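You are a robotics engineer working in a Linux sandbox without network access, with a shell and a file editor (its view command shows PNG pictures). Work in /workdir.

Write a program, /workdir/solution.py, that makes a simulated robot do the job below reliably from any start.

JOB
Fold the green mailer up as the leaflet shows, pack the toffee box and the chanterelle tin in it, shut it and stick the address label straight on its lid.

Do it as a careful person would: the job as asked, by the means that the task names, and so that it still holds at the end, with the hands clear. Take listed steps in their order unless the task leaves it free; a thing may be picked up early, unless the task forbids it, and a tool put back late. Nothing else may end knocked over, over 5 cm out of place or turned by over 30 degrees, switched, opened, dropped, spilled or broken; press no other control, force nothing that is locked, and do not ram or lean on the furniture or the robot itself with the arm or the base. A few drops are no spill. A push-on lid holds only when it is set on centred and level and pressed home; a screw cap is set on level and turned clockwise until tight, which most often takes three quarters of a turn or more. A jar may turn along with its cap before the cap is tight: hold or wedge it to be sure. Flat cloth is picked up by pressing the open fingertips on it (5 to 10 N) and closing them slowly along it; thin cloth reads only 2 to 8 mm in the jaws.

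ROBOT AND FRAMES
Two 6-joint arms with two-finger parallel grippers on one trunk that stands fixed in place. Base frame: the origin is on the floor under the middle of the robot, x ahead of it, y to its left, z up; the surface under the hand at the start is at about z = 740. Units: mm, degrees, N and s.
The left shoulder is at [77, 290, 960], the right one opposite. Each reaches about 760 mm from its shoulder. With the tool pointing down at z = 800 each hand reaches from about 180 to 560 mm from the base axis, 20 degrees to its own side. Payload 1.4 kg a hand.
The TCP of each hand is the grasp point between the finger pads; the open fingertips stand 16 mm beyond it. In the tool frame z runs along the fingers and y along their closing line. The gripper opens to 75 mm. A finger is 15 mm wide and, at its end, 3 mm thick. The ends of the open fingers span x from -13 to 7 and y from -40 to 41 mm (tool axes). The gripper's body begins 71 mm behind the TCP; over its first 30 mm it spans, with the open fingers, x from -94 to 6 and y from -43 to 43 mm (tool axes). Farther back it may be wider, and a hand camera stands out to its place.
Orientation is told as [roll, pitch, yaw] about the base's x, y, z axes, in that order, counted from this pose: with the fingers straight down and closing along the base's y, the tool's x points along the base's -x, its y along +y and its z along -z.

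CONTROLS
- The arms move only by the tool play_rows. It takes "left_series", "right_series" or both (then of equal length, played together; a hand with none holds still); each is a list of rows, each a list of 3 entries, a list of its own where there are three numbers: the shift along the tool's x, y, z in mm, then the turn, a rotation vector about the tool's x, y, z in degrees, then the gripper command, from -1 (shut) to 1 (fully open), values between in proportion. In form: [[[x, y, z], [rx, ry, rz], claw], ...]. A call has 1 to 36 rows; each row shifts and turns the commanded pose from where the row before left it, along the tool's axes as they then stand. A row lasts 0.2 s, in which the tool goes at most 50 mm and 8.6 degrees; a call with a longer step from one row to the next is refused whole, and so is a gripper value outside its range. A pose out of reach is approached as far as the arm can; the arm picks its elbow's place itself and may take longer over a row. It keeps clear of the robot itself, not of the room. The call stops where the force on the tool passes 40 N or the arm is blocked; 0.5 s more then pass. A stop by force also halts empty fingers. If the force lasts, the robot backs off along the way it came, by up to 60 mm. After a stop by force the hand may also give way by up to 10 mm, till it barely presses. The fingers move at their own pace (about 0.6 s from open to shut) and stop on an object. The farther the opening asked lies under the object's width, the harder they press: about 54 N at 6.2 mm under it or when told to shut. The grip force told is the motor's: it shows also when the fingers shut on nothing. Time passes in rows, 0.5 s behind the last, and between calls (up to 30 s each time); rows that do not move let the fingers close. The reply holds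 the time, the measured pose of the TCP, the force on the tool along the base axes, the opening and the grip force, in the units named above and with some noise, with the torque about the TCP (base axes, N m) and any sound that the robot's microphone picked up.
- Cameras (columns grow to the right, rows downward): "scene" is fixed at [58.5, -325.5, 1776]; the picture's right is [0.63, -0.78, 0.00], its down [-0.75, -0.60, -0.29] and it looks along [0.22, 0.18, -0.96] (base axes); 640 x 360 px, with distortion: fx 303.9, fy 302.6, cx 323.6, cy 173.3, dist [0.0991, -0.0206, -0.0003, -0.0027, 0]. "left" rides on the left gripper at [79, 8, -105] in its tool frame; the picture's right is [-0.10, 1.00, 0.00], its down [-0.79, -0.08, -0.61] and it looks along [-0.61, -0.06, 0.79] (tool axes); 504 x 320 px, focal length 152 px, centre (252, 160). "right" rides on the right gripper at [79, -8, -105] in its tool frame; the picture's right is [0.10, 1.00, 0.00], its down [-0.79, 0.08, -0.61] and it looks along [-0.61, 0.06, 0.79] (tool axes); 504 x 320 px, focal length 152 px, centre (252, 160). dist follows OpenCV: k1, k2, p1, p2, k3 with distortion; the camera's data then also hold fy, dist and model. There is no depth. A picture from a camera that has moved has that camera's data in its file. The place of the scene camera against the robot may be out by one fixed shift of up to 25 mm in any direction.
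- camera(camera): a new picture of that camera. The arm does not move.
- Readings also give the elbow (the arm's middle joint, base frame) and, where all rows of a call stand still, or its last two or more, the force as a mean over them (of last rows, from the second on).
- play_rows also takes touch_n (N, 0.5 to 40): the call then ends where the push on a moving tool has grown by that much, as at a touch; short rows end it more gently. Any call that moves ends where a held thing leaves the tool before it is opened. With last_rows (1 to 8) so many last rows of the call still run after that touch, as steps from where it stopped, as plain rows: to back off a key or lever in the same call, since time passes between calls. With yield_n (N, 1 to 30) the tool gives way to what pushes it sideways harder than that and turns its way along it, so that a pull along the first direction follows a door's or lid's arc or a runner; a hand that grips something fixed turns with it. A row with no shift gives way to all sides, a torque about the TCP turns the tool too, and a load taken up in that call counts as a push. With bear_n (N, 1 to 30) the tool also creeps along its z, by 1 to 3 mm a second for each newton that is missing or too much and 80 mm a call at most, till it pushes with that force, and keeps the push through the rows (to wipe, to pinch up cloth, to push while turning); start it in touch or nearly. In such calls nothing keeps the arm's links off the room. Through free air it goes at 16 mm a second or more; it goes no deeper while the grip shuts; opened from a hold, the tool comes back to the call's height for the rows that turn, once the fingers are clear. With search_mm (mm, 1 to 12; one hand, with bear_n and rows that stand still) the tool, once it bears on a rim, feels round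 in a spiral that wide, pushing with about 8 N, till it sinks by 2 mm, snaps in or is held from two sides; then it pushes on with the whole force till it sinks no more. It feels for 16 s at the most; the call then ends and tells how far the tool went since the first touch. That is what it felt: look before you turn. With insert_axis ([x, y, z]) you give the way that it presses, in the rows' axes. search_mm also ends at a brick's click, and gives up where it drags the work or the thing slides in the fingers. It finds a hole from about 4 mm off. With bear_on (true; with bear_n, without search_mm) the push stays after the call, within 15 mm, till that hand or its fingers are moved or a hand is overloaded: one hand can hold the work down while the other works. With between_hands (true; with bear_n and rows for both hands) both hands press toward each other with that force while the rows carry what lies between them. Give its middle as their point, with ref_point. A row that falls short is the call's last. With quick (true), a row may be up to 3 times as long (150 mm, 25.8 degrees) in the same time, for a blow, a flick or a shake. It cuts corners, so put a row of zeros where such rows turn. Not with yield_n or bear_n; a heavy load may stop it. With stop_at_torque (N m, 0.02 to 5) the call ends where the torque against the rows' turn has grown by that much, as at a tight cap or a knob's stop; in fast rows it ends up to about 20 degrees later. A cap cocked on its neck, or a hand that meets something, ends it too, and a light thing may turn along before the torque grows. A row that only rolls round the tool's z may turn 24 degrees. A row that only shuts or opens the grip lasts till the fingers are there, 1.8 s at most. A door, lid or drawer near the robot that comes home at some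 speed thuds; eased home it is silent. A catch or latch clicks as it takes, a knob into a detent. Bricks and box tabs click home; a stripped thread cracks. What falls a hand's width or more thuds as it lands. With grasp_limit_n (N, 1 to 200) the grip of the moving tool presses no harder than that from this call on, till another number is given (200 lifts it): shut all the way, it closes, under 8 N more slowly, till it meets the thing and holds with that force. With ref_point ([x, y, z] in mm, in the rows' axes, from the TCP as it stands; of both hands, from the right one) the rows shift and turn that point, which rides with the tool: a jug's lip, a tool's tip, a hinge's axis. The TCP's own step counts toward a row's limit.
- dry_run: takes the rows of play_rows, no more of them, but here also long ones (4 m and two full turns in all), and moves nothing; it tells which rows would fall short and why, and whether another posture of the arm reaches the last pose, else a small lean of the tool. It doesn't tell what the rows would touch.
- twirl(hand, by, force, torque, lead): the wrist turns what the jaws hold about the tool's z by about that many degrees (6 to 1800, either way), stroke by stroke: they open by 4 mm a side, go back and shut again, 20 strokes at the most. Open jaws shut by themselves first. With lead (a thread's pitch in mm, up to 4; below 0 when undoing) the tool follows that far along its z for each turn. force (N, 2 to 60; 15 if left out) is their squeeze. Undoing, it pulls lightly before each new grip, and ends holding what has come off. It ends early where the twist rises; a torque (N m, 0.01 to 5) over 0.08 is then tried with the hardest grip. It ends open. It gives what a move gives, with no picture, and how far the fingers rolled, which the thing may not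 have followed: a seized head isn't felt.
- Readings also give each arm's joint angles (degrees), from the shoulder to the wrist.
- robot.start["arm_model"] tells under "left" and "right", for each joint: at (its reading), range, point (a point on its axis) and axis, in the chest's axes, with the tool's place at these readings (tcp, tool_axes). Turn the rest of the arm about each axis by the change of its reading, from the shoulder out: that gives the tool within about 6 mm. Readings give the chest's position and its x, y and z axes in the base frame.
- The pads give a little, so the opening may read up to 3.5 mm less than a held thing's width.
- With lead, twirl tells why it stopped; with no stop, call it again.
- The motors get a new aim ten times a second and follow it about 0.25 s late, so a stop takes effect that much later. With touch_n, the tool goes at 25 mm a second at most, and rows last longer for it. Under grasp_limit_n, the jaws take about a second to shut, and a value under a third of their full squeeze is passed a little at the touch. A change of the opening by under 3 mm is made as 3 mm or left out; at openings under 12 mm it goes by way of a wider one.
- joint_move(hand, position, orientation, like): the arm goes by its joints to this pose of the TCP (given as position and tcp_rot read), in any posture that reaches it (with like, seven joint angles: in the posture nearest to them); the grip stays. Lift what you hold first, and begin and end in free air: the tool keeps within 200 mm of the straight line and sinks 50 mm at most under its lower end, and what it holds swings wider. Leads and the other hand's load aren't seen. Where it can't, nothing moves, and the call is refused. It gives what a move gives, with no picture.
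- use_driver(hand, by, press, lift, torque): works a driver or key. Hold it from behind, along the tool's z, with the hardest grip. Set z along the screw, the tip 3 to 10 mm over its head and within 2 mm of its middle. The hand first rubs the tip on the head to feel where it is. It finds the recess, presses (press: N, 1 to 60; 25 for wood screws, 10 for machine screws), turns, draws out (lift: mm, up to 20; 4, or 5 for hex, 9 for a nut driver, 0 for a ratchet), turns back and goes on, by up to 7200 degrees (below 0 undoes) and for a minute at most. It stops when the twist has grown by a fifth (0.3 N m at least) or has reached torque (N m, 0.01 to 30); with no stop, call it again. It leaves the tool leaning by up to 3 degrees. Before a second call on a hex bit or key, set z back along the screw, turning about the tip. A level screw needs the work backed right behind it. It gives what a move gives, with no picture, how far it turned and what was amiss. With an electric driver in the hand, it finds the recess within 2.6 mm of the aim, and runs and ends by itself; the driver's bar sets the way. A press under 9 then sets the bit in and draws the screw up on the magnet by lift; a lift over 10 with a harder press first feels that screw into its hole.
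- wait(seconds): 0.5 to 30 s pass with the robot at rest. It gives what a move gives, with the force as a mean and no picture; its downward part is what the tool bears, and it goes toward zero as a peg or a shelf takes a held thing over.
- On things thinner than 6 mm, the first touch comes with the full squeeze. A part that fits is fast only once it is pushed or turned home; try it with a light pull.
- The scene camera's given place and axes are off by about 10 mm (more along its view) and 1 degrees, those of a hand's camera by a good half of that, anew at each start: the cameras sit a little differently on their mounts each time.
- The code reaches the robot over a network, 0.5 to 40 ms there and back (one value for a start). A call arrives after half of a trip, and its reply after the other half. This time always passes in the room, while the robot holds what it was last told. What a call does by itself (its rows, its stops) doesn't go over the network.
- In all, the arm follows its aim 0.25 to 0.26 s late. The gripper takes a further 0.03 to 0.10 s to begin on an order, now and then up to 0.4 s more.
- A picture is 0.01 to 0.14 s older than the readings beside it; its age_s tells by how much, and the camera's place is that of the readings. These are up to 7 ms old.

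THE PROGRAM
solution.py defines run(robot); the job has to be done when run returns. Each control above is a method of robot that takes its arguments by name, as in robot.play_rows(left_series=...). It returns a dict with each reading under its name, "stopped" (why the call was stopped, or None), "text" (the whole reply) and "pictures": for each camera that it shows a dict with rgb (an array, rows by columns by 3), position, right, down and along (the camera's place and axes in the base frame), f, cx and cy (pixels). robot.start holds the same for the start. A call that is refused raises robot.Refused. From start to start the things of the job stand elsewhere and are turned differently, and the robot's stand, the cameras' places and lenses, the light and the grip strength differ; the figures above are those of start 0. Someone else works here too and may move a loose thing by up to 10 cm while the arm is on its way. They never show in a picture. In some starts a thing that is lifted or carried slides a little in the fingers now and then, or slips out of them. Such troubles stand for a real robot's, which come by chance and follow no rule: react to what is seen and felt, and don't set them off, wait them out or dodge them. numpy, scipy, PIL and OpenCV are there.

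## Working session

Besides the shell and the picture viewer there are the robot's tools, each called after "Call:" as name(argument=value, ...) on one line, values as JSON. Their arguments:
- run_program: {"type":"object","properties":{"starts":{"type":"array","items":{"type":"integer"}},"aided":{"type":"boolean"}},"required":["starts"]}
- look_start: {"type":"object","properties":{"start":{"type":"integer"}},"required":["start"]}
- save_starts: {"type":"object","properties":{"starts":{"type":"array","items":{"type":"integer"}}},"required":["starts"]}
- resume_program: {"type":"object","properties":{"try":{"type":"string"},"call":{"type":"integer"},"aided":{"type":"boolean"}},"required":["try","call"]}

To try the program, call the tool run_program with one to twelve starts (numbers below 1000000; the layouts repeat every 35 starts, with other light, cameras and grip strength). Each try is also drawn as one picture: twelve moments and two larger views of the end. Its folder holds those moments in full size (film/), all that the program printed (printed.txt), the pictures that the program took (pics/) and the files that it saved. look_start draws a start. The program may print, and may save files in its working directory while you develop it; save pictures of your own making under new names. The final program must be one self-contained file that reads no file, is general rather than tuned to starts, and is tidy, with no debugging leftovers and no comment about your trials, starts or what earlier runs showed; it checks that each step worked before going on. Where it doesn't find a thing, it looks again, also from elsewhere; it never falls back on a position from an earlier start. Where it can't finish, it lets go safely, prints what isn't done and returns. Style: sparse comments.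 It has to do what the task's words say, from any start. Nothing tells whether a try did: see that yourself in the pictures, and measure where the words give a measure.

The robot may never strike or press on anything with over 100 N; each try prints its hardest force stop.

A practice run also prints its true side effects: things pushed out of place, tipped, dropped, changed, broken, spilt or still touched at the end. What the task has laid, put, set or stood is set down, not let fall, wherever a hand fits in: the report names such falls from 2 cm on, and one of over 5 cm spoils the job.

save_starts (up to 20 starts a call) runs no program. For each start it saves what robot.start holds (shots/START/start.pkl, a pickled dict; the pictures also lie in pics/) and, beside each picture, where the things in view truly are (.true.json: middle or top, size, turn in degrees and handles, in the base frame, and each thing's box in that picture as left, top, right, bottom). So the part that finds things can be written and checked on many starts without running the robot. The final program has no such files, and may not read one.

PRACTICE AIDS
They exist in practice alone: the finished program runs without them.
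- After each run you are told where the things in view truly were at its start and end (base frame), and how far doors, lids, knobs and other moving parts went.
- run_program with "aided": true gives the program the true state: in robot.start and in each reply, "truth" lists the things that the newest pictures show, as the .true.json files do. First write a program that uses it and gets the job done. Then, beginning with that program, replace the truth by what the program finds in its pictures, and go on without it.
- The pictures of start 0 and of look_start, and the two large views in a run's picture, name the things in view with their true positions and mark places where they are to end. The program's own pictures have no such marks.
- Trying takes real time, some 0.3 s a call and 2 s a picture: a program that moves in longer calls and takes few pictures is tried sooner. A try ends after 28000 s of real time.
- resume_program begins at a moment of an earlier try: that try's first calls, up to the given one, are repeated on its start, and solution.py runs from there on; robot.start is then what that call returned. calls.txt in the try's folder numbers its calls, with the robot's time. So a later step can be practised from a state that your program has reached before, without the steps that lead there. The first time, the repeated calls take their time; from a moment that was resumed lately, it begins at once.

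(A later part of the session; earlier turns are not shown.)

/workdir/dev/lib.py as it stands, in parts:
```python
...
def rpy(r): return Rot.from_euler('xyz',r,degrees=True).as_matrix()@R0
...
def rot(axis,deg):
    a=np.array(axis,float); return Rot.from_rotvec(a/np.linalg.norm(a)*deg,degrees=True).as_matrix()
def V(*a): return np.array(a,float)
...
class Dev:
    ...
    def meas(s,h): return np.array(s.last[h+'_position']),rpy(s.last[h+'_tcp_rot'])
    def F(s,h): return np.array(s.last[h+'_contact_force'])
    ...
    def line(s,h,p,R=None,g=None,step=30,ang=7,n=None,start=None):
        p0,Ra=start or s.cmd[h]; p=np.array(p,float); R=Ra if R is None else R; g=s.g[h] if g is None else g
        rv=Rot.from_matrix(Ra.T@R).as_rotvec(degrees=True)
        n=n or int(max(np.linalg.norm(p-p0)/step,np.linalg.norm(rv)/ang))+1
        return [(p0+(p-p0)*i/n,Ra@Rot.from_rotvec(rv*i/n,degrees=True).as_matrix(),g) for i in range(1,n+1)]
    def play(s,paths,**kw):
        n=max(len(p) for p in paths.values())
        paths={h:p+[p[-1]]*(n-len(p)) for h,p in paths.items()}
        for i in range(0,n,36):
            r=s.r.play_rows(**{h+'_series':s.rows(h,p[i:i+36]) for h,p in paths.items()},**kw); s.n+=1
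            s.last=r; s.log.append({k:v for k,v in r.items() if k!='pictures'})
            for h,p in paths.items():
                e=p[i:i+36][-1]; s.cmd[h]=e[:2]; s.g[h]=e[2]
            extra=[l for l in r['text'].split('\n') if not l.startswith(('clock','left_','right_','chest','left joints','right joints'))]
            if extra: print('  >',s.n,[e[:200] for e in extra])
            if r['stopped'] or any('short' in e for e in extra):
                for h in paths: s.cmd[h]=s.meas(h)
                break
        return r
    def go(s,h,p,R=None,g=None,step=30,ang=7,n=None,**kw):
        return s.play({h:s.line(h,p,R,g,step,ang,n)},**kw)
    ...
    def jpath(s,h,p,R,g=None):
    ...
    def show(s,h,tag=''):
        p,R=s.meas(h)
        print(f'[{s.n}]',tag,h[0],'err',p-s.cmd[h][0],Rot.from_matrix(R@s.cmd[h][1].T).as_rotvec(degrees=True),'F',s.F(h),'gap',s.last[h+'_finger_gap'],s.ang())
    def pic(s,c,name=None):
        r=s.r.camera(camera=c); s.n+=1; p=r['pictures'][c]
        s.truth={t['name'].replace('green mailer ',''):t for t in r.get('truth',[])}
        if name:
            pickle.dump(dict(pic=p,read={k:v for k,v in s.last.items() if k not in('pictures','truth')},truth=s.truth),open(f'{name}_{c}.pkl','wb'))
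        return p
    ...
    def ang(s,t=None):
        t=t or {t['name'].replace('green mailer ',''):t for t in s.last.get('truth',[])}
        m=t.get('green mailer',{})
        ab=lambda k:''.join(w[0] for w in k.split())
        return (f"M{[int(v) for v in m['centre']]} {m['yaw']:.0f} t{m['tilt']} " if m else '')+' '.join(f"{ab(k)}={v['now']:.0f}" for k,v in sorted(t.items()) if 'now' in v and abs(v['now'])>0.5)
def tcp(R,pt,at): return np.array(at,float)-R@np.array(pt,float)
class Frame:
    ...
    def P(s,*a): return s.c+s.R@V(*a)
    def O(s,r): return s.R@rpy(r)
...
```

```bash
cd /workdir; cat >> dev/lib.py <<'E'
def T(d): return {''.join(w[0] for w in t['name'].replace('green mailer ','').split()):t.get('now') for t in d.last.get('truth',[])}
E
cat > solution.py <<'E'
exec(open('/workdir/dev/lib.py').read())
def run(robot):
    d=Dev(robot); M=Frame((390,-7),-85.3)
    RR=M.O([0,0,0]); RL=M.O([-16,0,0]); lo=V(1.5,38.5,16)
    d.play({'right':d.jpath('right',M.P(0,-30,120),RR,1),'left':d.jpath('left',tcp(RL,lo,M.P(0,240,80)),RL,1)})
    d.play({'right':d.line('right',M.P(0,-30,25)),'left':d.line('left',tcp(RL,lo,M.P(0,230,12)))})
    d.play({'right':d.line('right',M.P(0,-30,5),n=3)}); d.pic('left')
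    def st():
        t=T(d);p,R=d.meas('left');tip=M.R.T@(p+R@lo-M.c)
        e=np.radians(t['low']*128+t['lwt']*67+t['liw']*60)
        return f"({tip[1]:.0f},{tip[2]:.1f}|{e:.1f})"
    for tilt,push in ((3,10),(3,20),(12,8),(12,18),(22,12)):
        RL=M.O([-tilt,0,0])
        d.go('left',tcp(RL,lo,M.P(0,230,12)),RL)
        d.go('left',tcp(RL,lo,M.P(0,230,-2)),n=3)
        d.go('left',tcp(RL,lo,M.P(0,221-push,-1)),n=4); out=[st()]; F=d.F('left')
        for z in range(2,24,2):
            d.go('left',tcp(RL,lo,M.P(0,221-push-z*z/200,z)),n=3); out.append(st())
            if d.meas('left')[0][1]-d.cmd['left'][0][1]<3: break
        print(tilt,push,F,' '.join(out),d.ang())
        d.go('left',tcp(RL,lo,M.P(0,235,z+2)),n=3)
        d.go('left',tcp(RL,lo,M.P(0,235,40)),n=2); print('   released',d.ang())
        d.go('left',tcp(RL,lo,M.P(0,205,40)),n=2);d.go('left',tcp(RL,lo,M.P(0,205,-2)),n=4);d.go('left',tcp(RL,lo,M.P(0,205,15)),n=2)
E
```

```text
(no output)
```

Call:
run_program(starts=[28], aided=true)

```text
start 28: the program ran to its end; ended at 77 s after 71 calls; force stops 0; side effects: parcel is still touched; picture: runs/013_start28/film.png
truly, at the start (base frame, mm): green mailer middle [390.0, -7.0, 741.0], turned -85.0 degrees; toffee box middle [438.0, 402.0, 749.0], turned 180.0 degrees; green mailer inside top [394.0, -7.0, 743.0], turned -85.0 degrees; chanterelle tin middle [559.0, 314.0, 749.0], turned 11.0 degrees; address label middle [548.0, -293.0, 815.0], turned -81.0 degrees; green mailer left inner wall middle [374.0, 183.0, 741.0], turned to 0.0 degrees (shut 90.0, open 0.0); green mailer right front ear middle [314.0, -129.0, 741.0], turned to -0.0 degrees (shut 90.0, open 0.0); green mailer left wall top middle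 [377.0, 150.0, 741.0], turned to 0.0 degrees (shut 90.0, open 0.0); green mailer left outer wall middle [380.0, 117.0, 741.0], turned to -0.0 degrees (shut 90.0, open 0.0); green mailer front wall middle [304.0, -14.0, 741.0], turned to 0.0 degrees (shut 90.0, open 0.0); green mailer right outer wall middle [400.0, -131.0, 741.0], turned to -0.0 degrees (shut 90.0, open 0.0); green mailer right wall top middle [403.0, -164.0, 741.0], turned to 0.0 degrees (shut 90.0, open 0.0); green mailer left back ear middle [466.0, 115.0, 741.0], turned to 0.0 degrees (shut 90.0, open 0.0); green mailer left front ear middle [295.0, 100.0, 741.0], turned to -0.0 degrees (shut 90.0, open 0.0); green mailer right inner wall middle [406.0, -198.0, 741.0], turned to 0.0 degrees (shut 90.0, open 0.0); green mailer right back ear middle [485.0, -114.0, 741.0], turned to 0.0 degrees (shut 90.0, open 0.0)
truly, at the end (base frame, mm): green mailer middle [390.0, -8.0, 741.0], turned -85.0 degrees; toffee box middle [438.0, 402.0, 749.0], turned 180.0 degrees; green mailer inside top [394.0, -7.0, 743.0], turned -85.0 degrees; chanterelle tin middle [559.0, 314.0, 749.0], turned 11.0 degrees; address label middle [548.0, -293.0, 815.0], turned -81.0 degrees; green mailer left wall top middle [376.0, 150.0, 742.0], turned to -0.1 degrees (shut 90.0, open 0.0); green mailer left inner wall middle [373.0, 183.0, 742.0], turned to 0.1 degrees (shut 90.0, open 0.0); green mailer left outer wall middle [379.0, 116.0, 742.0], turned to 0.0 degrees (shut 90.0, open 0.0); green mailer front wall middle [303.0, -15.0, 742.0], turned to 0.0 degrees (shut 90.0, open 0.0); green mailer back wall middle [476.0, 0.0, 741.0], turned to 0.0 degrees (shut 90.0, open 0.0); green mailer right outer wall middle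 [400.0, -131.0, 741.0], turned to 0.0 degrees (shut 90.0, open 0.0); green mailer left back ear middle [465.0, 114.0, 742.0], turned to -0.0 degrees (shut 90.0, open 0.0); green mailer left front ear middle [294.0, 99.0, 742.0], turned to 0.0 degrees (shut 90.0, open 0.0); green mailer right back ear middle [485.0, -115.0, 741.0], turned to 0.0 degrees (shut 90.0, open 0.0); green mailer right front ear middle [314.0, -129.0, 742.0], turned to 0.0 degrees (shut 90.0, open 0.0); green mailer right wall top middle [403.0, -165.0, 742.0], turned to -0.0 degrees (shut 90.0, open 0.0)
truly, parts that move: green mailer left inner wall turns from 90 (shut) to 0 (open) degrees: 0 at the start, 0 to 7.3 on the way, 0.1 at the end; green mailer right front ear turns from 90 (shut) to 0 (open) degrees: -0 at the start, -0 to -0 on the way, 0 at the end; green mailer left wall top turns from 90 (shut) to 0 (open) degrees: 0 at the start, -0.1 to 7.6 on the way, -0.1 at the end; green mailer left outer wall turns from 90 (shut) to 0 (open) degrees: -0 at the start, -0 to 5.3 on the way, 0 at the end; green mailer front wall turns from 90 (shut) to 0 (open) degrees: 0 at the start, 0 to 0 on the way, 0 at the end; green mailer right outer wall turns from 90 (shut) to 0 (open) degrees: -0 at the start, -0 to -0 on the way, 0 at the end; green mailer right wall top turns from 90 (shut) to 0 (open) degrees: 0 at the start, 0 to 0 on the way, -0 at the end; green mailer left back ear turns from 90 (shut) to 0 (open) degrees: 0 at the start, 0 to 0 on the way, -0 at the end
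3 10 [0.3 4.4 1.7] (224,2.0|1.8) (224,3.3|2.9) (224,4.5|3.8) (223,7.4|6.9) (223,8.9|8.2) (223,10.9|10.4) (223,12.7|12.2) (223,14.9|14.4) (223,17.0|16.6) (222,19.6|19.2) (222,20.9|20.6) (222,23.2|22.9) M[390, -7, 741] -85 t0 liw=5 low=5 lwt=5
   released M[390, -7, 741] -85 t0 liw=1
3 20 [-1.2 10.6  5.4] (223,5.3|5.2) (223,6.1|5.7) (222,7.6|6.8) (222,8.9|8.3) (222,10.8|10.3) (222,13.3|12.7) (222,15.3|14.7) (221,17.5|17.2) (221,19.0|18.6) (221,21.5|21.1) (220,24.4|24.0) (220,25.6|25.2) M[390, -8, 741] -85 t0 liw=7 low=4 lwt=8
   released M[390, -8, 741] -85 t0 
12 8 [-3.1  4.   1.4] (222,1.3|-0.0) (216,4.6|-0.0) M[390, -8, 741] -85 t0 
   released M[390, -8, 741] -85 t0 
12 18 [-3.1  7.5  0.3] (222,0.5|-0.0) (208,4.2|-0.0) (204,5.6|-0.0) M[390, -8, 741] -85 t0 
   released M[390, -8, 741] -85 t0 
22 12 [-2.9  5.7  0.6] (220,0.3|-0.0) (220,2.7|-0.0) (210,5.3|-0.0) M[390, -8, 741] -85 t0 
   released M[390, -8, 741] -85 t0
```

```bash
cd /workdir
cat > solution.py <<'E'
exec(open('/workdir/dev/lib.py').read())
def run(robot):
    d=Dev(robot); M=Frame((390,-7),-85.3)
    RR=M.R@rot([0,1,0],-4)@rot([1,0,0],8)@rpy([0,0,90]); RL=M.O([-30,0,0]); lo=V(4,38.5,16); tip=V(1.5,0,16)
    P=lambda x,z: tcp(RR,lo,M.P(x,-55,z))
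    d.play({'right':d.jpath('right',P(-128,80),RR,1),'left':d.jpath('left',tcp(RL,tip,M.P(35,70,80)),RL,-1)})
    d.play({'right':d.line('right',P(-128,12)),'left':d.line('left',tcp(RL,tip,M.P(35,70,10)))})
    d.play({'right':d.line('right',P(-128,-2),n=3),'left':d.line('left',tcp(RL,tip,M.P(35,70,-9)),n=3)}); d.pic('left'); d.show('left')
    d.go('right',P(-117.5+12,-1),n=4); d.show('right')
    def arc(a,r): return P(-56.5-r*np.cos(np.radians(a)),r*np.sin(np.radians(a)))
    for a in (10,20,30,40,50,60):
        d.go('right',arc(a,61-12-a*0.05),n=3); d.show('right',a)
    d.pic('left','a');d.pic('scene','a')
    def push(a):
        a=np.radians(a); r=45
        return P(-56.5-r*np.cos(a)-3*np.sin(a),r*np.sin(a)+1.5-2*np.cos(a))
    for a in (90,105,120,135,150,165):
        d.play({'right':[(push(b),RR,1) for b in np.linspace(70,a,6)]}); d.show('right',a)
        d.play({'right':[(push(b),RR,1) for b in np.linspace(a,30,6)]}); d.show('right','back')
    d.last=robot.wait(seconds=10); d.show('right','10s')
    d.last=robot.wait(seconds=30); d.show('right','40s')
    d.pic('left','b');d.pic('scene','b')
E
```

```text
(no output)
```

Call:
run_program(starts=[28], aided=true)

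```text
start 28: the program ran to its end; ended at 76 s after 29 calls; force stops 0; side effects: parcel is still touched; picture: runs/014_start28/film.png
truly, at the start (base frame, mm): green mailer middle [390.0, -7.0, 741.0], turned -85.0 degrees; toffee box middle [438.0, 402.0, 749.0], turned 180.0 degrees; green mailer inside top [394.0, -7.0, 743.0], turned -85.0 degrees; chanterelle tin middle [559.0, 314.0, 749.0], turned 11.0 degrees; address label middle [548.0, -293.0, 815.0], turned -81.0 degrees; green mailer left inner wall middle [374.0, 183.0, 741.0], turned to 0.0 degrees (shut 90.0, open 0.0); green mailer right front ear middle [314.0, -129.0, 741.0], turned to -0.0 degrees (shut 90.0, open 0.0); green mailer left wall top middle [377.0, 150.0, 741.0], turned to 0.0 degrees (shut 90.0, open 0.0); green mailer left outer wall middle [380.0, 117.0, 741.0], turned to -0.0 degrees (shut 90.0, open 0.0); green mailer front wall middle [304.0, -14.0, 741.0], turned to 0.0 degrees (shut 90.0, open 0.0); green mailer right outer wall middle [400.0, -131.0, 741.0], turned to -0.0 degrees (shut 90.0, open 0.0); green mailer right wall top middle [403.0, -164.0, 741.0], turned to 0.0 degrees (shut 90.0, open 0.0); green mailer left back ear middle [466.0, 115.0, 741.0], turned to 0.0 degrees (shut 90.0, open 0.0); green mailer left front ear middle [295.0, 100.0, 741.0], turned to -0.0 degrees (shut 90.0, open 0.0); green mailer right inner wall middle [406.0, -198.0, 741.0], turned to 0.0 degrees (shut 90.0, open 0.0); green mailer right back ear middle [485.0, -114.0, 741.0], turned to 0.0 degrees (shut 90.0, open 0.0)
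truly, at the end (base frame, mm): green mailer middle [392.0, -12.0, 741.0], turned -84.0 degrees; toffee box middle [438.0, 402.0, 749.0], turned 180.0 degrees; green mailer inside top [396.0, -12.0, 743.0], turned -84.0 degrees; chanterelle tin middle [559.0, 314.0, 749.0], turned 11.0 degrees; address label middle [548.0, -293.0, 815.0], turned -81.0 degrees; green mailer left outer wall middle [379.0, 111.0, 742.0], turned to 0.0 degrees (shut 90.0, open 0.0); green mailer front wall middle [306.0, -22.0, 742.0], turned to 0.2 degrees (shut 90.0, open 0.0); green mailer left back ear middle [465.0, 111.0, 742.0], turned to 0.0 degrees (shut 90.0, open 0.0); green mailer right front ear middle [319.0, -136.0, 742.0], turned to -0.0 degrees (shut 90.0, open 0.0); green mailer back wall middle [479.0, -3.0, 741.0], turned to 0.0 degrees (shut 90.0, open 0.0); green mailer left wall top middle [375.0, 145.0, 742.0], turned to -0.0 degrees (shut 90.0, open 0.0); green mailer right outer wall middle [405.0, -136.0, 742.0], turned to -0.0 degrees (shut 90.0, open 0.0); green mailer left inner wall middle [372.0, 178.0, 742.0], turned to -0.0 degrees (shut 90.0, open 0.0); green mailer left front ear middle [295.0, 93.0, 742.0], turned to -0.0 degrees (shut 90.0, open 0.0); green mailer right wall top middle [409.0, -169.0, 742.0], turned to -0.0 degrees (shut 90.0, open 0.0); green mailer left lid wing middle [553.0, 110.0, 741.0], turned to 0.0 degrees (shut 90.0, open 0.0)
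truly, parts that move: green mailer left inner wall turns from 90 (shut) to 0 (open) degrees: 0 at the start, 0 to 0 on the way, -0 at the end; green mailer right front ear turns from 90 (shut) to 0 (open) degrees: -0 at the start, -0 to -0 on the way, -0 at the end; green mailer left wall top turns from 90 (shut) to 0 (open) degrees: 0 at the start, 0 to 0 on the way, -0 at the end; green mailer left outer wall turns from 90 (shut) to 0 (open) degrees: -0 at the start, -0 to -0 on the way, 0 at the end; green mailer front wall turns from 90 (shut) to 0 (open) degrees: 0 at the start, 0 to 0.2 on the way, 0.2 at the end; green mailer right outer wall turns from 90 (shut) to 0 (open) degrees: -0 at the start, -0 to 0.1 on the way, -0 at the end; green mailer right wall top turns from 90 (shut) to 0 (open) degrees: 0 at the start, 0 to 0 on the way, -0 at the end; green mailer left back ear turns from 90 (shut) to 0 (open) degrees: 0 at the start, 0 to 0 on the way, 0 at the end
[4]  l err [ 0.  -1.7  8. ] [-1.6  0.4  0. ] F [-0.5  4.4 11.5] gap 0.0 M[390, -9, 741] -85 t0 
[5]  r err [-11.5  -3.4  -0. ] [-0.6  2.8 -0.6] F [-4.4 -1.3  3.3] gap 75.0 M[390, -10, 741] -85 t0 
[6] 10 r err [-2.6  0.4  0.2] [ 0.1  0.6 -0.3] F [ 1.   1.9 -1.2] gap 75.0 M[392, -11, 741] -84 t0 
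[7] 20 r err [-1.4  1.2 -0.1] [ 0.1  0.3 -0.1] F [-0.1  0.2 -1.6] gap 75.0 M[392, -11, 741] -84 t0 
[8] 30 r err [-1.5  0.3  0. ] [ 0.1  0.3 -0.1] F [-0.7  0.2 -1.2] gap 75.0 M[392, -11, 741] -84 t0 
[9] 40 r err [-1.3  0.6  0.5] [ 0.1  0.2 -0.1] F [-1.2  0.  -1.1] gap 75.0 M[392, -11, 741] -84 t0 
[10] 50 r err [-0.5  0.9  0.7] [ 0.1  0.  -0.2] F [-1.7 -0.1  0.1] gap 75.0 M[392, -11, 741] -84 t0 
[11] 60 r err [0.3 0.6 0.3] [ 0.   0.  -0.2] F [-2.3 -2.6  1. ] gap 75.0 M[392, -11, 741] -84 t0 
[14] 90 r err [0.3 0.9 0.5] [-0.1 -0.1 -0.2] F [-2.1 -1.6 -0.6] gap 75.0 M[392, -11, 741] -84 t0 
[15] back r err [ 0.3 -0.7  0.3] [0.  0.1 0.1] F [1.  0.8 1.6] gap 75.0 M[392, -11, 741] -84 t0 
[16] 105 r err [ 0.4 -0.2  0.8] [-0.2 -0.2 -0.2] F [-2.5 -2.   0.6] gap 75.0 M[392, -11, 741] -84 t0 
[17] back r err [0.4 0.5 0.2] [0.  0.1 0.1] F [0.6 0.5 1.2] gap 75.0 M[392, -11, 741] -84 t0 
[18] 120 r err [0.7 0.3 1.3] [-0.2 -0.2 -0.2] F [-3.9 -3.3  0.7] gap 75.0 M[392, -11, 741] -84 t0 
[19] back r err [ 0.1  0.6 -0.4] [0.  0.1 0.1] F [-0.1 -0.1  1.5] gap 75.0 M[392, -11, 741] -84 t0 
[20] 135 r err [ 0.6 -1.2  0.3] [-0.3 -0.1 -0.2] F [-3.5 -2.2  0.9] gap 75.0 M[392, -11, 741] -84 t0 
[21] back r err [1.4 1.7 1.3] [0.1 0.1 0.1] F [-0.8 -0.7  2. ] gap 75.0 M[392, -11, 741] -84 t0 
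[22] 150 r err [ 0.8 -0.5 -0.2] [-0.3  0.  -0.2] F [-4.6 -1.7  1.3] gap 75.0 M[392, -12, 741] -84 t0 
[23] back r err [1.5 0.3 0.1] [0.  0.1 0.1] F [1.9 1.1 0.7] gap 75.0 M[392, -12, 741] -84 t0 
[24] 165 r err [1.  0.5 0.6] [-0.4  0.  -0.2] F [-0.8 -0.8  1.6] gap 75.0 M[392, -12, 741] -84 t0 
[25] back r err [ 2.8 -0.1  1.3] [0.  0.1 0.1] F [1.3 0.1 0.1] gap 75.0 M[392, -12, 741] -84 t0 
[25] 10s r err [ 2.5 -0.   1.2] [-0.   0.2  0.1] F [0.7 1.1 0.3] gap 75.0 M[392, -12, 741] -84 t0 
[25] 40s r err [ 2.5 -0.   1.2] [-0.   0.2  0.1] F [-0.4  0.5  0.5] gap 75.0 M[392, -12, 741] -84 t0
```

```bash
cd /workdir; cat > solution.py <<'E'
exec(open('/workdir/dev/lib.py').read())
def run(robot):
    d=Dev(robot); M=Frame((390,-7),-85.3)
    RR=M.O([0,0,0]); RL=M.O([-16,0,0]); lo=V(1.5,38.5,16)
    d.play({'right':d.jpath('right',M.P(0,-50,120),RR,1),'left':d.jpath('left',tcp(RL,lo,M.P(0,240,80)),RL,1)})
    d.play({'right':d.line('right',M.P(0,-50,25)),'left':d.line('left',tcp(RL,lo,M.P(0,230,12)))})
    d.play({'right':d.line('right',M.P(0,-50,5),n=3)}); d.pic('left')
    def st():
        t=T(d);p,R=d.meas('left');tip=M.R.T@(p+R@lo-M.c)
        e=np.radians(t['low']*128+t['lwt']*67+t['liw']*60)
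        return f"({tip[1]:.0f},{tip[2]:.1f}|{e:.1f})"
    trials=[('in',t,p) for t in (0,3,6,9,13) for p in (8,16)]+[('out',t,12) for t in (0,8,15,22,30)]+[('x',t,12) for t in (-6,0,6,12,20)]
    for kind,tilt,push in trials:
        RL=M.R@rot([1,0,0],-tilt)@rpy([0,0,90 if kind=='x' else 0]); g=1 if kind=='in' else -1
        lo={'in':V(1.5,37.5,16),'out':V(1.5,-2.5,16),'x':V(6.5,0,16)}[kind]
        P=lambda y,z:(tcp(RL,lo,M.P(0,y,z)),RL,g)
        d.go('left',*P(232,12))
        d.play({'left':[P(232,z) for z in (6,2,0,-2,-2)]+[P(y,-1) for y in np.linspace(230,221-push,5)]}); out=[st()]; F=d.F('left')
        for z in (4,10):
            d.go('left',*P(221-push,z),n=7); out.append(st())
        print(kind,tilt,push,F,' '.join(out))
        d.go('left',*P(232,12),n=3)
E
```

```text
(no output)
```

Call:
run_program(starts=[28], aided=true)

```text
start 28: the program ran to its end; ended at 174 s after 104 calls; force stops 1, the hardest at 44 N; side effects: parcel is still touched; picture: runs/015_start28/film.png
truly, at the start (base frame, mm): green mailer middle [390.0, -7.0, 741.0], turned -85.0 degrees; toffee box middle [438.0, 402.0, 749.0], turned 180.0 degrees; green mailer inside top [394.0, -7.0, 743.0], turned -85.0 degrees; chanterelle tin middle [559.0, 314.0, 749.0], turned 11.0 degrees; address label middle [548.0, -293.0, 815.0], turned -81.0 degrees; green mailer left inner wall middle [374.0, 183.0, 741.0], turned to 0.0 degrees (shut 90.0, open 0.0); green mailer right front ear middle [314.0, -129.0, 741.0], turned to -0.0 degrees (shut 90.0, open 0.0); green mailer left wall top middle [377.0, 150.0, 741.0], turned to 0.0 degrees (shut 90.0, open 0.0); green mailer left outer wall middle [380.0, 117.0, 741.0], turned to -0.0 degrees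 (shut 90.0, open 0.0); green mailer front wall middle [304.0, -14.0, 741.0], turned to 0.0 degrees (shut 90.0, open 0.0); green mailer right outer wall middle [400.0, -131.0, 741.0], turned to -0.0 degrees (shut 90.0, open 0.0); green mailer right wall top middle [403.0, -164.0, 741.0], turned to 0.0 degrees (shut 90.0, open 0.0); green mailer left back ear middle [466.0, 115.0, 741.0], turned to 0.0 degrees (shut 90.0, open 0.0); green mailer left front ear middle [295.0, 100.0, 741.0], turned to -0.0 degrees (shut 90.0, open 0.0); green mailer right inner wall middle [406.0, -198.0, 741.0], turned to 0.0 degrees (shut 90.0, open 0.0); green mailer right back ear middle [485.0, -114.0, 741.0], turned to 0.0 degrees (shut 90.0, open 0.0)
truly, at the end (base frame, mm): green mailer middle [389.0, -14.0, 741.0], turned -85.0 degrees; toffee box middle [438.0, 402.0, 749.0], turned 180.0 degrees; green mailer inside top [393.0, -14.0, 743.0], turned -85.0 degrees; chanterelle tin middle [559.0, 314.0, 749.0], turned 11.0 degrees; address label middle [548.0, -293.0, 815.0], turned -81.0 degrees; green mailer left inner wall middle [372.0, 176.0, 743.0], turned to 1.0 degrees (shut 90.0, open 0.0); green mailer right outer wall middle [400.0, -138.0, 742.0], turned to 0.0 degrees (shut 90.0, open 0.0); green mailer left wall top middle [375.0, 143.0, 742.0], turned to 0.9 degrees (shut 90.0, open 0.0); green mailer front wall middle [303.0, -22.0, 742.0], turned to 0.1 degrees (shut 90.0, open 0.0); green mailer back wall middle [476.0, -6.0, 741.0], turned to -0.0 degrees (shut 90.0, open 0.0); green mailer right front ear middle [314.0, -136.0, 742.0], turned to 0.0 degrees (shut 90.0, open 0.0); green mailer right back ear middle [485.0, -121.0, 742.0], turned to 0.0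 degrees (shut 90.0, open 0.0); green mailer right wall top middle [403.0, -171.0, 742.0], turned to -0.0 degrees (shut 90.0, open 0.0); green mailer left outer wall middle [378.0, 110.0, 742.0], turned to 0.0 degrees (shut 90.0, open 0.0); green mailer right inner wall middle [406.0, -204.0, 742.0], turned to -0.0 degrees (shut 90.0, open 0.0); green mailer left front ear middle [294.0, 93.0, 742.0], turned to 0.0 degrees (shut 90.0, open 0.0)
truly, parts that move: green mailer left inner wall turns from 90 (shut) to 0 (open) degrees: 0 at the start, 0 to 2.4 on the way, 1 at the end; green mailer right front ear turns from 90 (shut) to 0 (open) degrees: -0 at the start, -0 to -0 on the way, 0 at the end; green mailer left wall top turns from 90 (shut) to 0 (open) degrees: 0 at the start, 0 to 2.6 on the way, 0.9 at the end; green mailer left outer wall turns from 90 (shut) to 0 (open) degrees: -0 at the start, -0.1 to 3.9 on the way, 0 at the end; green mailer front wall turns from 90 (shut) to 0 (open) degrees: 0 at the start, 0 to 0.1 on the way, 0.1 at the end; green mailer right outer wall turns from 90 (shut) to 0 (open) degrees: -0 at the start, -0 to -0 on the way, 0 at the end; green mailer right wall top turns from 90 (shut) to 0 (open) degrees: 0 at the start, 0 to 0 on the way, -0 at the end; green mailer left back ear turns from 90 (shut) to 0 (open) degrees: 0 at the start, 0 to 0 on the way, 0 at the end
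in 0 8 [-0.8  9.  14.1] (229,5.4|0.5) (215,4.2|0.4) (214,9.5|0.4)
in 0 16 [-1.8  9.7 10. ] (223,7.2|0.6) (207,5.5|0.6) (207,8.4|0.6)
in 3 8 [-1.9  5.   2.1] (223,1.0|1.3) (223,4.5|4.5) (223,10.3|9.8)
in 3 16 [-0.8  9.   6.1] (222,3.4|5.3) (222,5.7|7.0) (222,12.3|13.7)
in 6 8 [-1.1  2.8 -0.6] (222,1.2|2.2) (222,4.5|5.8) (223,11.1|12.4)
in 6 16 [-0.9  6.   1.8] (222,0.9|3.2) (221,5.0|6.8) (222,10.7|12.5)
in 9 8 [-2.8  3.3 -0.3] (222,0.6|3.1) (222,4.0|6.5) (221,10.0|12.6)
in 9 16 [-2.5  6.2  0.8] (221,0.8|3.6) (221,4.1|6.2) (221,9.9|12.2)
in 13 8 [-1.4  1.5 -0.1] (221,0.1|2.7) (221,3.4|5.8) (221,8.2|10.8)
in 13 16 [-3.6  5.5  1.9] (221,-0.1|2.9) (220,2.8|5.6) (220,8.9|11.9)
out 0 12 [-2.1  5.6  0.7] (222,0.1|2.8) (222,2.9|5.2) (221,9.6|12.5)
out 8 12 [-2.7  5.1  3.3] (220,-0.3|2.5) (220,1.6|3.7) (219,7.2|9.5)
out 15 12 [-1.8 11.4 17. ] (230,-0.3|3.4) (219,1.1|2.4) (218,7.2|8.1)
out 22 12 [ 0.2 16.4 24.4] (231,0.3|2.9) (218,1.6|2.4) (218,5.8|6.0)
out 30 12 [ 0.3 21.6 26.8] (227,1.3|2.9) (216,2.5|3.9) (216,5.4|6.8)
x -6 12 [-3.3  6.7  1.9] (221,-3.4|0.4) (221,1.6|4.8) (220,7.6|11.3)
x 0 12 [-1.1  4.7  0.1] (220,-2.5|2.2) (219,0.6|5.1) (212,9.9|3.3)
x 6 12 [-1.   5.   1.9] (218,-2.6|2.5) (218,-0.6|3.8) (218,6.7|10.2)
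x 12 12 [-4.7 17.1 27.3] (229,-2.4|2.5) (218,0.1|2.2) (212,7.7|2.1)
  > 101 ['stops so far: 1, the hardest at 44 N', 'stopped in row 10 (left hand): the force on the tool passed its limit at 44 N (the readings are from after the stop); the commanded pose is now the measured one']
  > 102 ['stops so far: 1, the hardest at 44 N']
  > 103 ['stops so far: 1, the hardest at 44 N']
x 20 12 [-2.  -0.5  4.1] (229,1.7|2.1) (212,1.7|2.1) (210,7.2|2.1)
  > 104 ['stops so far: 1, the hardest at 44 N']
```

```bash
cd /workdir; python3 - <<'E'
s=open('dev/lib.py').read()
s=s.replace("'right joints'))]","'right joints','stops so far'))]")
open('dev/lib.py','w').write(s)
s=open('solution.py').read()
i=s.index("    trials=")
s=s[:i]+'''    trials=[('in',t,p) for t in (3,6,9,13) for p in (8,16)]+[('out',t,p) for t in (-5,0,5,10) for p in (8,16)]+[('x',t,14) for t in (-8,-4,0,4,8)]
    for kind,tilt,push in trials:
        RL=M.R@rot([1,0,0],-tilt)@rpy([0,0,90 if kind=='x' else 0]); g=1 if kind=='in' else -1
        lo={'in':V(1.5,37.5,16),'out':V(1.5,-2.5,16),'x':V(6.5,0,16)}[kind]; dz=-2 if kind=='x' else 0
        P=lambda y,z:(tcp(RL,lo,M.P(0,y,z+dz)),RL,g)
        d.go('left',*P(212,15))
        d.play({'left':[P(212,z) for z in (8,2,-2,-2,8)]+[P(228,8)]+[P(228,z) for z in (4,0,-1.5,-1.5)]+[P(y,-1) for y in np.linspace(226,221-push,4)]}); out=[st()]; F=d.F('left')
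        for z in (4,10):
            d.go('left',*P(221-push,z),n=7); out.append(st())
        print(kind,tilt,push,F,' '.join(out))
        d.play({'left':[P(228,10),P(228,20)]})
'''
open('solution.py','w').write(s)
E
```

```text
(no output)
```

Call:
run_program(starts=[28], aided=true)

```text
start 28: the program ran to its end; ended at 193 s after 109 calls; force stops 0; side effects: parcel is still touched; picture: runs/016_start28/film.png
truly, at the start (base frame, mm): green mailer middle [390.0, -7.0, 741.0], turned -85.0 degrees; toffee box middle [438.0, 402.0, 749.0], turned 180.0 degrees; green mailer inside top [394.0, -7.0, 743.0], turned -85.0 degrees; chanterelle tin middle [559.0, 314.0, 749.0], turned 11.0 degrees; address label middle [548.0, -293.0, 815.0], turned -81.0 degrees; green mailer left inner wall middle [374.0, 183.0, 741.0], turned to 0.0 degrees (shut 90.0, open 0.0); green mailer right front ear middle [314.0, -129.0, 741.0], turned to -0.0 degrees (shut 90.0, open 0.0); green mailer left wall top middle [377.0, 150.0, 741.0], turned to 0.0 degrees (shut 90.0, open 0.0); green mailer left outer wall middle [380.0, 117.0, 741.0], turned to -0.0 degrees (shut 90.0, open 0.0); green mailer front wall middle [304.0, -14.0, 741.0], turned to 0.0 degrees (shut 90.0, open 0.0); green mailer right outer wall middle [400.0, -131.0, 741.0], turned to -0.0 degrees (shut 90.0, open 0.0); green mailer right wall top middle [403.0, -164.0, 741.0], turned to 0.0 degrees (shut 90.0, open 0.0); green mailer left back ear middle [466.0, 115.0, 741.0], turned to 0.0 degrees (shut 90.0, open 0.0); green mailer left front ear middle [295.0, 100.0, 741.0], turned to -0.0 degrees (shut 90.0, open 0.0); green mailer right inner wall middle [406.0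, -198.0, 741.0], turned to 0.0 degrees (shut 90.0, open 0.0); green mailer right back ear middle [485.0, -114.0, 741.0], turned to 0.0 degrees (shut 90.0, open 0.0)
truly, at the end (base frame, mm): green mailer middle [389.0, -8.0, 741.0], turned -85.0 degrees; toffee box middle [438.0, 402.0, 749.0], turned 180.0 degrees; green mailer inside top [393.0, -8.0, 743.0], turned -85.0 degrees; chanterelle tin middle [559.0, 314.0, 749.0], turned 11.0 degrees; address label middle [548.0, -293.0, 815.0], turned -81.0 degrees; green mailer left inner wall middle [373.0, 182.0, 742.0], turned to -0.0 degrees (shut 90.0, open 0.0); green mailer right outer wall middle [400.0, -132.0, 742.0], turned to 0.0 degrees (shut 90.0, open 0.0); green mailer left wall top middle [376.0, 149.0, 742.0], turned to -0.0 degrees (shut 90.0, open 0.0); green mailer front wall middle [303.0, -16.0, 742.0], turned to 0.0 degrees (shut 90.0, open 0.0); green mailer back wall middle [476.0, -1.0, 741.0], turned to 0.0 degrees (shut 90.0, open 0.0); green mailer right front ear middle [314.0, -130.0, 742.0], turned to 0.0 degrees (shut 90.0, open 0.0); green mailer right back ear middle [484.0, -116.0, 742.0], turned to 0.0 degrees (shut 90.0, open 0.0); green mailer right wall top middle [403.0, -166.0, 742.0], turned to -0.0 degrees (shut 90.0, open 0.0); green mailer left outer wall middle [379.0, 115.0, 742.0], turned to 0.4 degrees (shut 90.0, open 0.0); green mailer right inner wall middle [406.0, -199.0, 742.0], turned to -0.0 degrees (shut 90.0, open 0.0); green mailer left back ear middle [465.0, 113.0, 742.0], turned to -0.0 degrees (shut 90.0, open 0.0)
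truly, parts that move: green mailer left inner wall turns from 90 (shut) to 0 (open) degrees: 0 at the start, 0 to 2.8 on the way, -0 at the end; green mailer right front ear turns from 90 (shut) to 0 (open) degrees: -0 at the start, -0 to -0 on the way, 0 at the end; green mailer left wall top turns from 90 (shut) to 0 (open) degrees: 0 at the start, -0.1 to 2.9 on the way, -0 at the end; green mailer left outer wall turns from 90 (shut) to 0 (open) degrees: -0 at the start, -0 to 3.1 on the way, 0.4 at the end; green mailer front wall turns from 90 (shut) to 0 (open) degrees: 0 at the start, 0 to 0 on the way, 0 at the end; green mailer right outer wall turns from 90 (shut) to 0 (open) degrees: -0 at the start, -0 to -0 on the way, 0 at the end; green mailer right wall top turns from 90 (shut) to 0 (open) degrees: 0 at the start, 0 to 0 on the way, -0 at the end; green mailer left back ear turns from 90 (shut) to 0 (open) degrees: 0 at the start, 0 to 0 on the way, -0 at the end
in 3 8 [-2.   6.   4.6] (223,0.7|0.9) (223,3.9|3.6) (223,10.5|9.8)
in 3 16 [-1.9  9.3  7.2] (222,3.1|3.3) (222,5.0|4.2) (222,10.5|9.8)
in 6 8 [-2.3  3.8  1.2] (223,0.1|0.0) (223,4.3|4.0) (222,9.0|8.8)
in 6 16 [-1.3  6.9  1.5] (222,0.7|0.7) (222,4.5|4.0) (222,10.9|10.6)
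in 9 8 [-2.9  4.6  1.9] (222,-0.2|-0.1) (222,3.3|2.8) (218,9.1|1.9)
in 9 16 [-3.9  7.4  3.8] (222,-0.3|0.0) (221,2.4|2.0) (222,7.9|7.6)
in 13 8 [-3.3  3.9 -0.2] (221,0.4|0.0) (221,2.9|0.0) (216,8.4|0.0)
in 13 16 [-3.6  7.1  5.8] (221,-0.3|0.0) (221,1.1|0.7) (220,6.6|6.7)
out -5 8 [-1.6  4.3  3.6] (222,-0.1|0.0) (222,2.6|2.1) (222,8.5|8.3)
out -5 16 [-1.8  6.6 -1.2] (222,0.4|0.0) (222,2.3|1.8) (221,10.1|9.7)
out 0 8 [-2.4  4.7  3.7] (221,-0.3|0.0) (221,1.3|1.1) (221,8.7|8.3)
out 0 16 [-2.7  6.3  2.5] (221,-0.3|0.0) (221,2.2|2.2) (220,8.7|8.6)
out 5 8 [-2.2  3.6  4.9] (224,-0.2|0.0) (220,1.7|1.1) (220,8.5|8.3)
out 5 16 [-4.1  7.3  7.8] (220,-0.1|0.0) (220,1.9|1.5) (208,9.3|2.7)
out 10 8 [-0.8  5.9  6.6] (224,-0.2|0.0) (217,3.9|0.0) (215,9.3|0.0)
out 10 16 [-0.5  9.5 12.7] (227,-0.7|0.0) (219,1.3|0.8) (219,7.5|6.7)
x -8 14 [-1.4  5.8  4. ] (221,-4.0|0.0) (221,-0.6|2.8) (221,5.7|9.1)
x -4 14 [-4.   7.1  6.8] (220,-4.1|0.0) (220,-2.7|0.8) (220,4.9|8.5)
x 0 14 [-2.9  8.1 12.5] (224,-4.1|0.0) (219,-2.1|0.2) (219,3.1|5.8)
x 4 14 [-4.4  5.9  7.6] (219,-3.8|0.7) (219,-2.5|1.3) (211,6.2|1.9)
x 8 14 [-4.9 14.3 26.6] (225,-3.7|0.0) (218,-2.0|0.0) (210,5.6|0.9)
```

```bash
cd /workdir
python3 - <<'E'
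s=open('dev/lib.py').read()
s=s.replace("s.log.append({k:v for k,v in r.items() if k!='pictures'})\n","s.log.append({k:v for k,v in r.items() if k not in('pictures','truth','text')})\n")
s=s.replace("""            extra=[""","""            s.log[-1]['cmd']=dict(s.cmd); pickle.dump(s.log,open('log.pk','wb'))
            extra=[""")
open('dev/lib.py','w').write(s)
E
cat > solution.py <<'E'
exec(open('/workdir/dev/lib.py').read())
def run(robot):
    d=Dev(robot); M=Frame((390,-7),-85.3)
    RR=M.R@rot([0,1,0],3)@rpy([0,0,90]); RL=M.O([-20,0,0]); lo=V(1.5,-2.5,16); tip=V(1.5,0,16)
    P=lambda x,z: tcp(RR,lo,M.P(x,-60,z))
    d.play({'right':d.jpath('right',P(-128,80),RR,-1),'left':d.jpath('left',tcp(RL,tip,M.P(35,75,80)),RL,-1)})
    d.play({'right':d.line('right',P(-128,12)),'left':d.line('left',tcp(RL,tip,M.P(35,75,10)))})
    d.play({'right':d.line('right',P(-128,-2),n=3),'left':d.line('left',tcp(RL,tip,M.P(35,79,-9)),n=3)}); d.pic('left'); d.show('left')
    d.go('right',P(-117.5+14,-1.5),n=4); d.show('right')
    def arc(a,r): return P(-56.5-r*np.cos(np.radians(a)),r*np.sin(np.radians(a)))
    for a in (10,20,30,40,50,60):
        d.go('right',arc(a,61-14),n=5); d.show('right',a)
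    d.pic('left','a')
    def push(a):
        a=np.radians(a); r=50
        return P(-56.5-r*np.cos(a)-3*np.sin(a),r*np.sin(a)+1.5-2*np.cos(a))
    d.go('right',P(-135,55));d.show('right','rel');d.go('right',P(-135,5));d.go('right',push(20),n=3)
    for a in (90,105,120,135,150,165):
        d.play({'right':[(push(b),RR,-1) for b in np.linspace(30,a,8)]}); d.show('right',a)
        d.play({'right':[(push(b),RR,-1) for b in np.linspace(a,30,6)]}); d.show('right','back')
    d.last=robot.wait(seconds=10); d.show('right','10s')
    d.last=robot.wait(seconds=30); d.show('right','40s')
    d.pic('left','b');d.pic('scene','b')
E
```

```text
(no output)
```

Call:
run_program(starts=[28], aided=true)

```text
start 28: the program ran to its end; ended at 84 s after 31 calls; force stops 0; side effects: parcel is still touched; picture: runs/017_start28/film.png
truly, at the start (base frame, mm): green mailer middle [390.0, -7.0, 741.0], turned -85.0 degrees; toffee box middle [438.0, 402.0, 749.0], turned 180.0 degrees; green mailer inside top [394.0, -7.0, 743.0], turned -85.0 degrees; chanterelle tin middle [559.0, 314.0, 749.0], turned 11.0 degrees; address label middle [548.0, -293.0, 815.0], turned -81.0 degrees; green mailer left inner wall middle [374.0, 183.0, 741.0], turned to 0.0 degrees (shut 90.0, open 0.0); green mailer right front ear middle [314.0, -129.0, 741.0], turned to -0.0 degrees (shut 90.0, open 0.0); green mailer left wall top middle [377.0, 150.0, 741.0], turned to 0.0 degrees (shut 90.0, open 0.0); green mailer left outer wall middle [380.0, 117.0, 741.0], turned to -0.0 degrees (shut 90.0, open 0.0); green mailer front wall middle [304.0, -14.0, 741.0], turned to 0.0 degrees (shut 90.0, open 0.0); green mailer right outer wall middle [400.0, -131.0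, 741.0], turned to -0.0 degrees (shut 90.0, open 0.0); green mailer right wall top middle [403.0, -164.0, 741.0], turned to 0.0 degrees (shut 90.0, open 0.0); green mailer left back ear middle [466.0, 115.0, 741.0], turned to 0.0 degrees (shut 90.0, open 0.0); green mailer left front ear middle [295.0, 100.0, 741.0], turned to -0.0 degrees (shut 90.0, open 0.0); green mailer right inner wall middle [406.0, -198.0, 741.0], turned to 0.0 degrees (shut 90.0, open 0.0); green mailer right back ear middle [485.0, -114.0, 741.0], turned to 0.0 degrees (shut 90.0, open 0.0)
truly, at the end (base frame, mm): green mailer middle [391.0, -9.0, 741.0], turned -84.0 degrees; toffee box middle [438.0, 402.0, 749.0], turned 180.0 degrees; green mailer inside top [395.0, -9.0, 743.0], turned -84.0 degrees; chanterelle tin middle [559.0, 314.0, 749.0], turned 11.0 degrees; address label middle [548.0, -293.0, 815.0], turned -81.0 degrees; green mailer left outer wall middle [379.0, 114.0, 742.0], turned to 0.0 degrees (shut 90.0, open 0.0); green mailer left back ear middle [465.0, 114.0, 742.0], turned to 0.0 degrees (shut 90.0, open 0.0); green mailer front wall middle [305.0, -17.0, 742.0], turned to 1.2 degrees (shut 90.0, open 0.0); green mailer right front ear middle [317.0, -132.0, 742.0], turned to -0.0 degrees (shut 90.0, open 0.0); green mailer left wall top middle [376.0, 148.0, 742.0], turned to -0.0 degrees (shut 90.0, open 0.0); green mailer back wall middle [478.0, 0.0, 741.0], turned to 0.0 degrees (shut 90.0, open 0.0); green mailer left inner wall middle [373.0, 181.0, 742.0], turned to -0.0 degrees (shut 90.0, open 0.0); green mailer left front ear middle [295.0, 97.0, 742.0], turned to -0.0 degrees (shut 90.0, open 0.0); green mailer right outer wall middle [404.0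, -132.0, 742.0], turned to -0.0 degrees (shut 90.0, open 0.0); green mailer left lid wing middle [553.0, 112.0, 741.0], turned to 0.0 degrees (shut 90.0, open 0.0); green mailer right wall top middle [407.0, -166.0, 742.0], turned to -0.0 degrees (shut 90.0, open 0.0)
truly, parts that move: green mailer left inner wall turns from 90 (shut) to 0 (open) degrees: 0 at the start, 0 to 0 on the way, -0 at the end; green mailer right front ear turns from 90 (shut) to 0 (open) degrees: -0 at the start, -0 to -0 on the way, -0 at the end; green mailer left wall top turns from 90 (shut) to 0 (open) degrees: 0 at the start, 0 to 0 on the way, -0 at the end; green mailer left outer wall turns from 90 (shut) to 0 (open) degrees: -0 at the start, -0 to -0 on the way, 0 at the end; green mailer front wall turns from 90 (shut) to 0 (open) degrees: 0 at the start, 0 to 1.3 on the way, 1.2 at the end; green mailer right outer wall turns from 90 (shut) to 0 (open) degrees: -0 at the start, -0 to -0 on the way, -0 at the end; green mailer right wall top turns from 90 (shut) to 0 (open) degrees: 0 at the start, 0 to 0 on the way, -0 at the end; green mailer left back ear turns from 90 (shut) to 0 (open) degrees: 0 at the start, 0 to 0 on the way, 0 at the end
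[4]  l err [-0.7 -2.8  8.2] [-1.2  0.6  0.2] F [-2.   4.6 13.7] gap 0.0 M[390, -7, 741] -85 t0 
[5]  r err [-11.9  -3.    2.3] [-0.9  2.6 -0.8] F [-5.1 -0.9  4.4] gap 0.0 M[390, -7, 741] -85 t0 
[6] 10 r err [-3.2 -0.8 -1.5] [-0.3  0.8 -0.1] F [ 0.   1.3 -0.5] gap 0.0 M[391, -8, 741] -84 t0 fw=1
[7] 20 r err [-1.3  0.5 -1.6] [ 0.2  0.4 -0.2] F [-0.5  0.2 -1.2] gap 0.0 M[391, -8, 741] -84 t0 fw=1
[8] 30 r err [-2.3  0.8 -1.5] [ 0.2  0.4 -0.2] F [-0.5 -0.2 -0.4] gap 0.0 M[391, -8, 741] -84 t0 fw=1
[9] 40 r err [-1.7  1.5 -0.7] [ 0.2  0.3 -0.2] F [-0.4 -1.  -2.1] gap 0.0 M[391, -8, 741] -84 t0 fw=1
[10] 50 r err [-1.3  1.7 -0.2] [ 0.2  0.3 -0.2] F [-0.7  0.1 -1.5] gap 0.0 M[391, -8, 741] -84 t0 fw=1
[11] 60 r err [-1.   1.6 -0.6] [ 0.4  0.2 -0.2] F [-1.6 -2.2  0.5] gap 0.0 M[391, -8, 741] -84 t0 fw=1
[13] rel r err [-1.7  0.2 -2.1] [0.1 0.3 0.1] F [ 3.1  3.6 -0.2] gap 0.0 M[391, -8, 741] -84 t0 fw=1
[16] 90 r err [-1.2  1.  -0.2] [ 0.2  0.2 -0.2] F [-2.  -2.2 -0.8] gap 0.0 M[391, -8, 741] -84 t0 fw=1
[17] back r err [-0.3  0.9  0.9] [0.1 0.1 0. ] F [0.8 0.5 1.4] gap 0.0 M[391, -8, 741] -84 t0 fw=1
[18] 105 r err [-1.1  1.1 -1.4] [ 0.2  0.1 -0.2] F [-3.3 -1.7  2.1] gap 0.0 M[391, -8, 741] -84 t0 fw=1
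[19] back r err [ 0.5 -0.4 -0.3] [0.1 0.1 0. ] F [ 2.3  1.1 -0.1] gap 0.0 M[391, -8, 741] -84 t0 fw=1
[20] 120 r err [-0.5  0.2  0.3] [ 0.2  0.1 -0.2] F [-3.1 -3.5  0.8] gap 0.0 M[391, -8, 741] -84 t0 fw=1
[21] back r err [0.7 0.2 0.3] [0.1 0.1 0. ] F [-0.5 -0.2  1.5] gap 0.0 M[391, -8, 741] -84 t0 fw=1
[22] 135 r err [-1.   1.1 -0.1] [ 0.2  0.1 -0.2] F [-3.4 -2.8  0.9] gap 0.0 M[391, -8, 741] -84 t0 fw=1
[23] back r err [0.5 1.2 0.1] [0.1 0.1 0. ] F [ 1.5  0.6 -0.1] gap 0.0 M[391, -8, 741] -84 t0 fw=1
[24] 150 r err [0.4 0.1 0.4] [ 0.1  0.2 -0.2] F [-5.3 -2.6  0.6] gap 0.0 M[391, -8, 741] -84 t0 fw=1
[25] back r err [-0.5  0.5 -0.2] [0. 0. 0.] F [0.9 0.4 0.6] gap 0.0 M[391, -8, 741] -84 t0 fw=1
[26] 165 r err [-0.4 -1.8  1.5] [ 0.1  0.2 -0.2] F [-3.1 -1.8  2.2] gap 0.0 M[391, -8, 741] -84 t0 fw=1
[27] back r err [-0.6 -1.9  1.9] [-0.1  0.1 -0. ] F [ 1.4  1.4 -0.9] gap 0.0 M[391, -8, 741] -84 t0 fw=1
[27] 10s r err [-1.  -2.3  1.7] [-0.2  0.2 -0. ] F [ 0.6 -0.5 -0.2] gap 0.0 M[391, -9, 741] -84 t0 fw=1
[27] 40s r err [-1.  -2.3  1.8] [-0.2  0.2 -0. ] F [ 0.2 -0.7  0. ] gap 0.0 M[391, -9, 741] -84 t0 fw=1
```

```bash
cd /workdir; cat > solution.py <<'E'
exec(open('/workdir/dev/lib.py').read())
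def run(robot):
    d=Dev(robot); M=Frame((390,-7),-85.3)
    RR=M.O([0,0,90]); RL=M.O([0,0,-90]); tip=V(1.5,0,16)
    d.play({'right':d.jpath('right',M.P(-135,-25,80),RR,-1),'left':d.jpath('left',tcp(RL,tip,M.P(55,0,80)),RL,0)})
    d.play({'left':d.line('left',tcp(RL,tip,M.P(55,0,10)))})
    d.play({'left':d.line('left',tcp(RL,tip,M.P(55,0,-15)),n=4)}); d.pic('left'); d.pic('right','a');d.pic('scene','a');d.show('left')
    def st():
        t=T(d);p,R=d.meas('right');tip=M.R.T@(p+R@lo-M.c)
        return f"({tip[0]:.0f},{tip[2]:.1f}|{np.radians(t['fw'])*61:.1f})"
    trials=[('out',t,p) for t in (-3,3,8) for p in (14,28)]+[('in',t,p) for t in (5,10) for p in (14,28)]
    for kind,tilt,push in trials:
        RR=M.R@rot([0,1,0],-tilt)@rpy([0,0,90]); g=1 if kind=='in' else -1
        lo={'in':V(1.5,37.5,16),'out':V(1.5,-2.5,16)}[kind]
        P=lambda x,z:(tcp(RR,lo,M.P(x,-25,z)),RR,g)
        d.go('right',*P(-110,15))
        d.play({'right':[P(-110,z) for z in (8,2,-2,-2,8)]+[P(-124,8)]+[P(-124,z) for z in (4,0,-1.5,-1.5)]+[P(y,-1) for y in np.linspace(-122,-117.5+push,4)]}); out=[st()]; F=d.F('right')
        for z in (3,6,10):
            d.go('right',*P(-117.5+push,z),n=4); out.append(st())
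        print(kind,tilt,push,F,' '.join(out),d.F('right'),d.ang())
        d.play({'right':[P(-126,10),P(-126,20)]})
E
```

```text
(no output)
```

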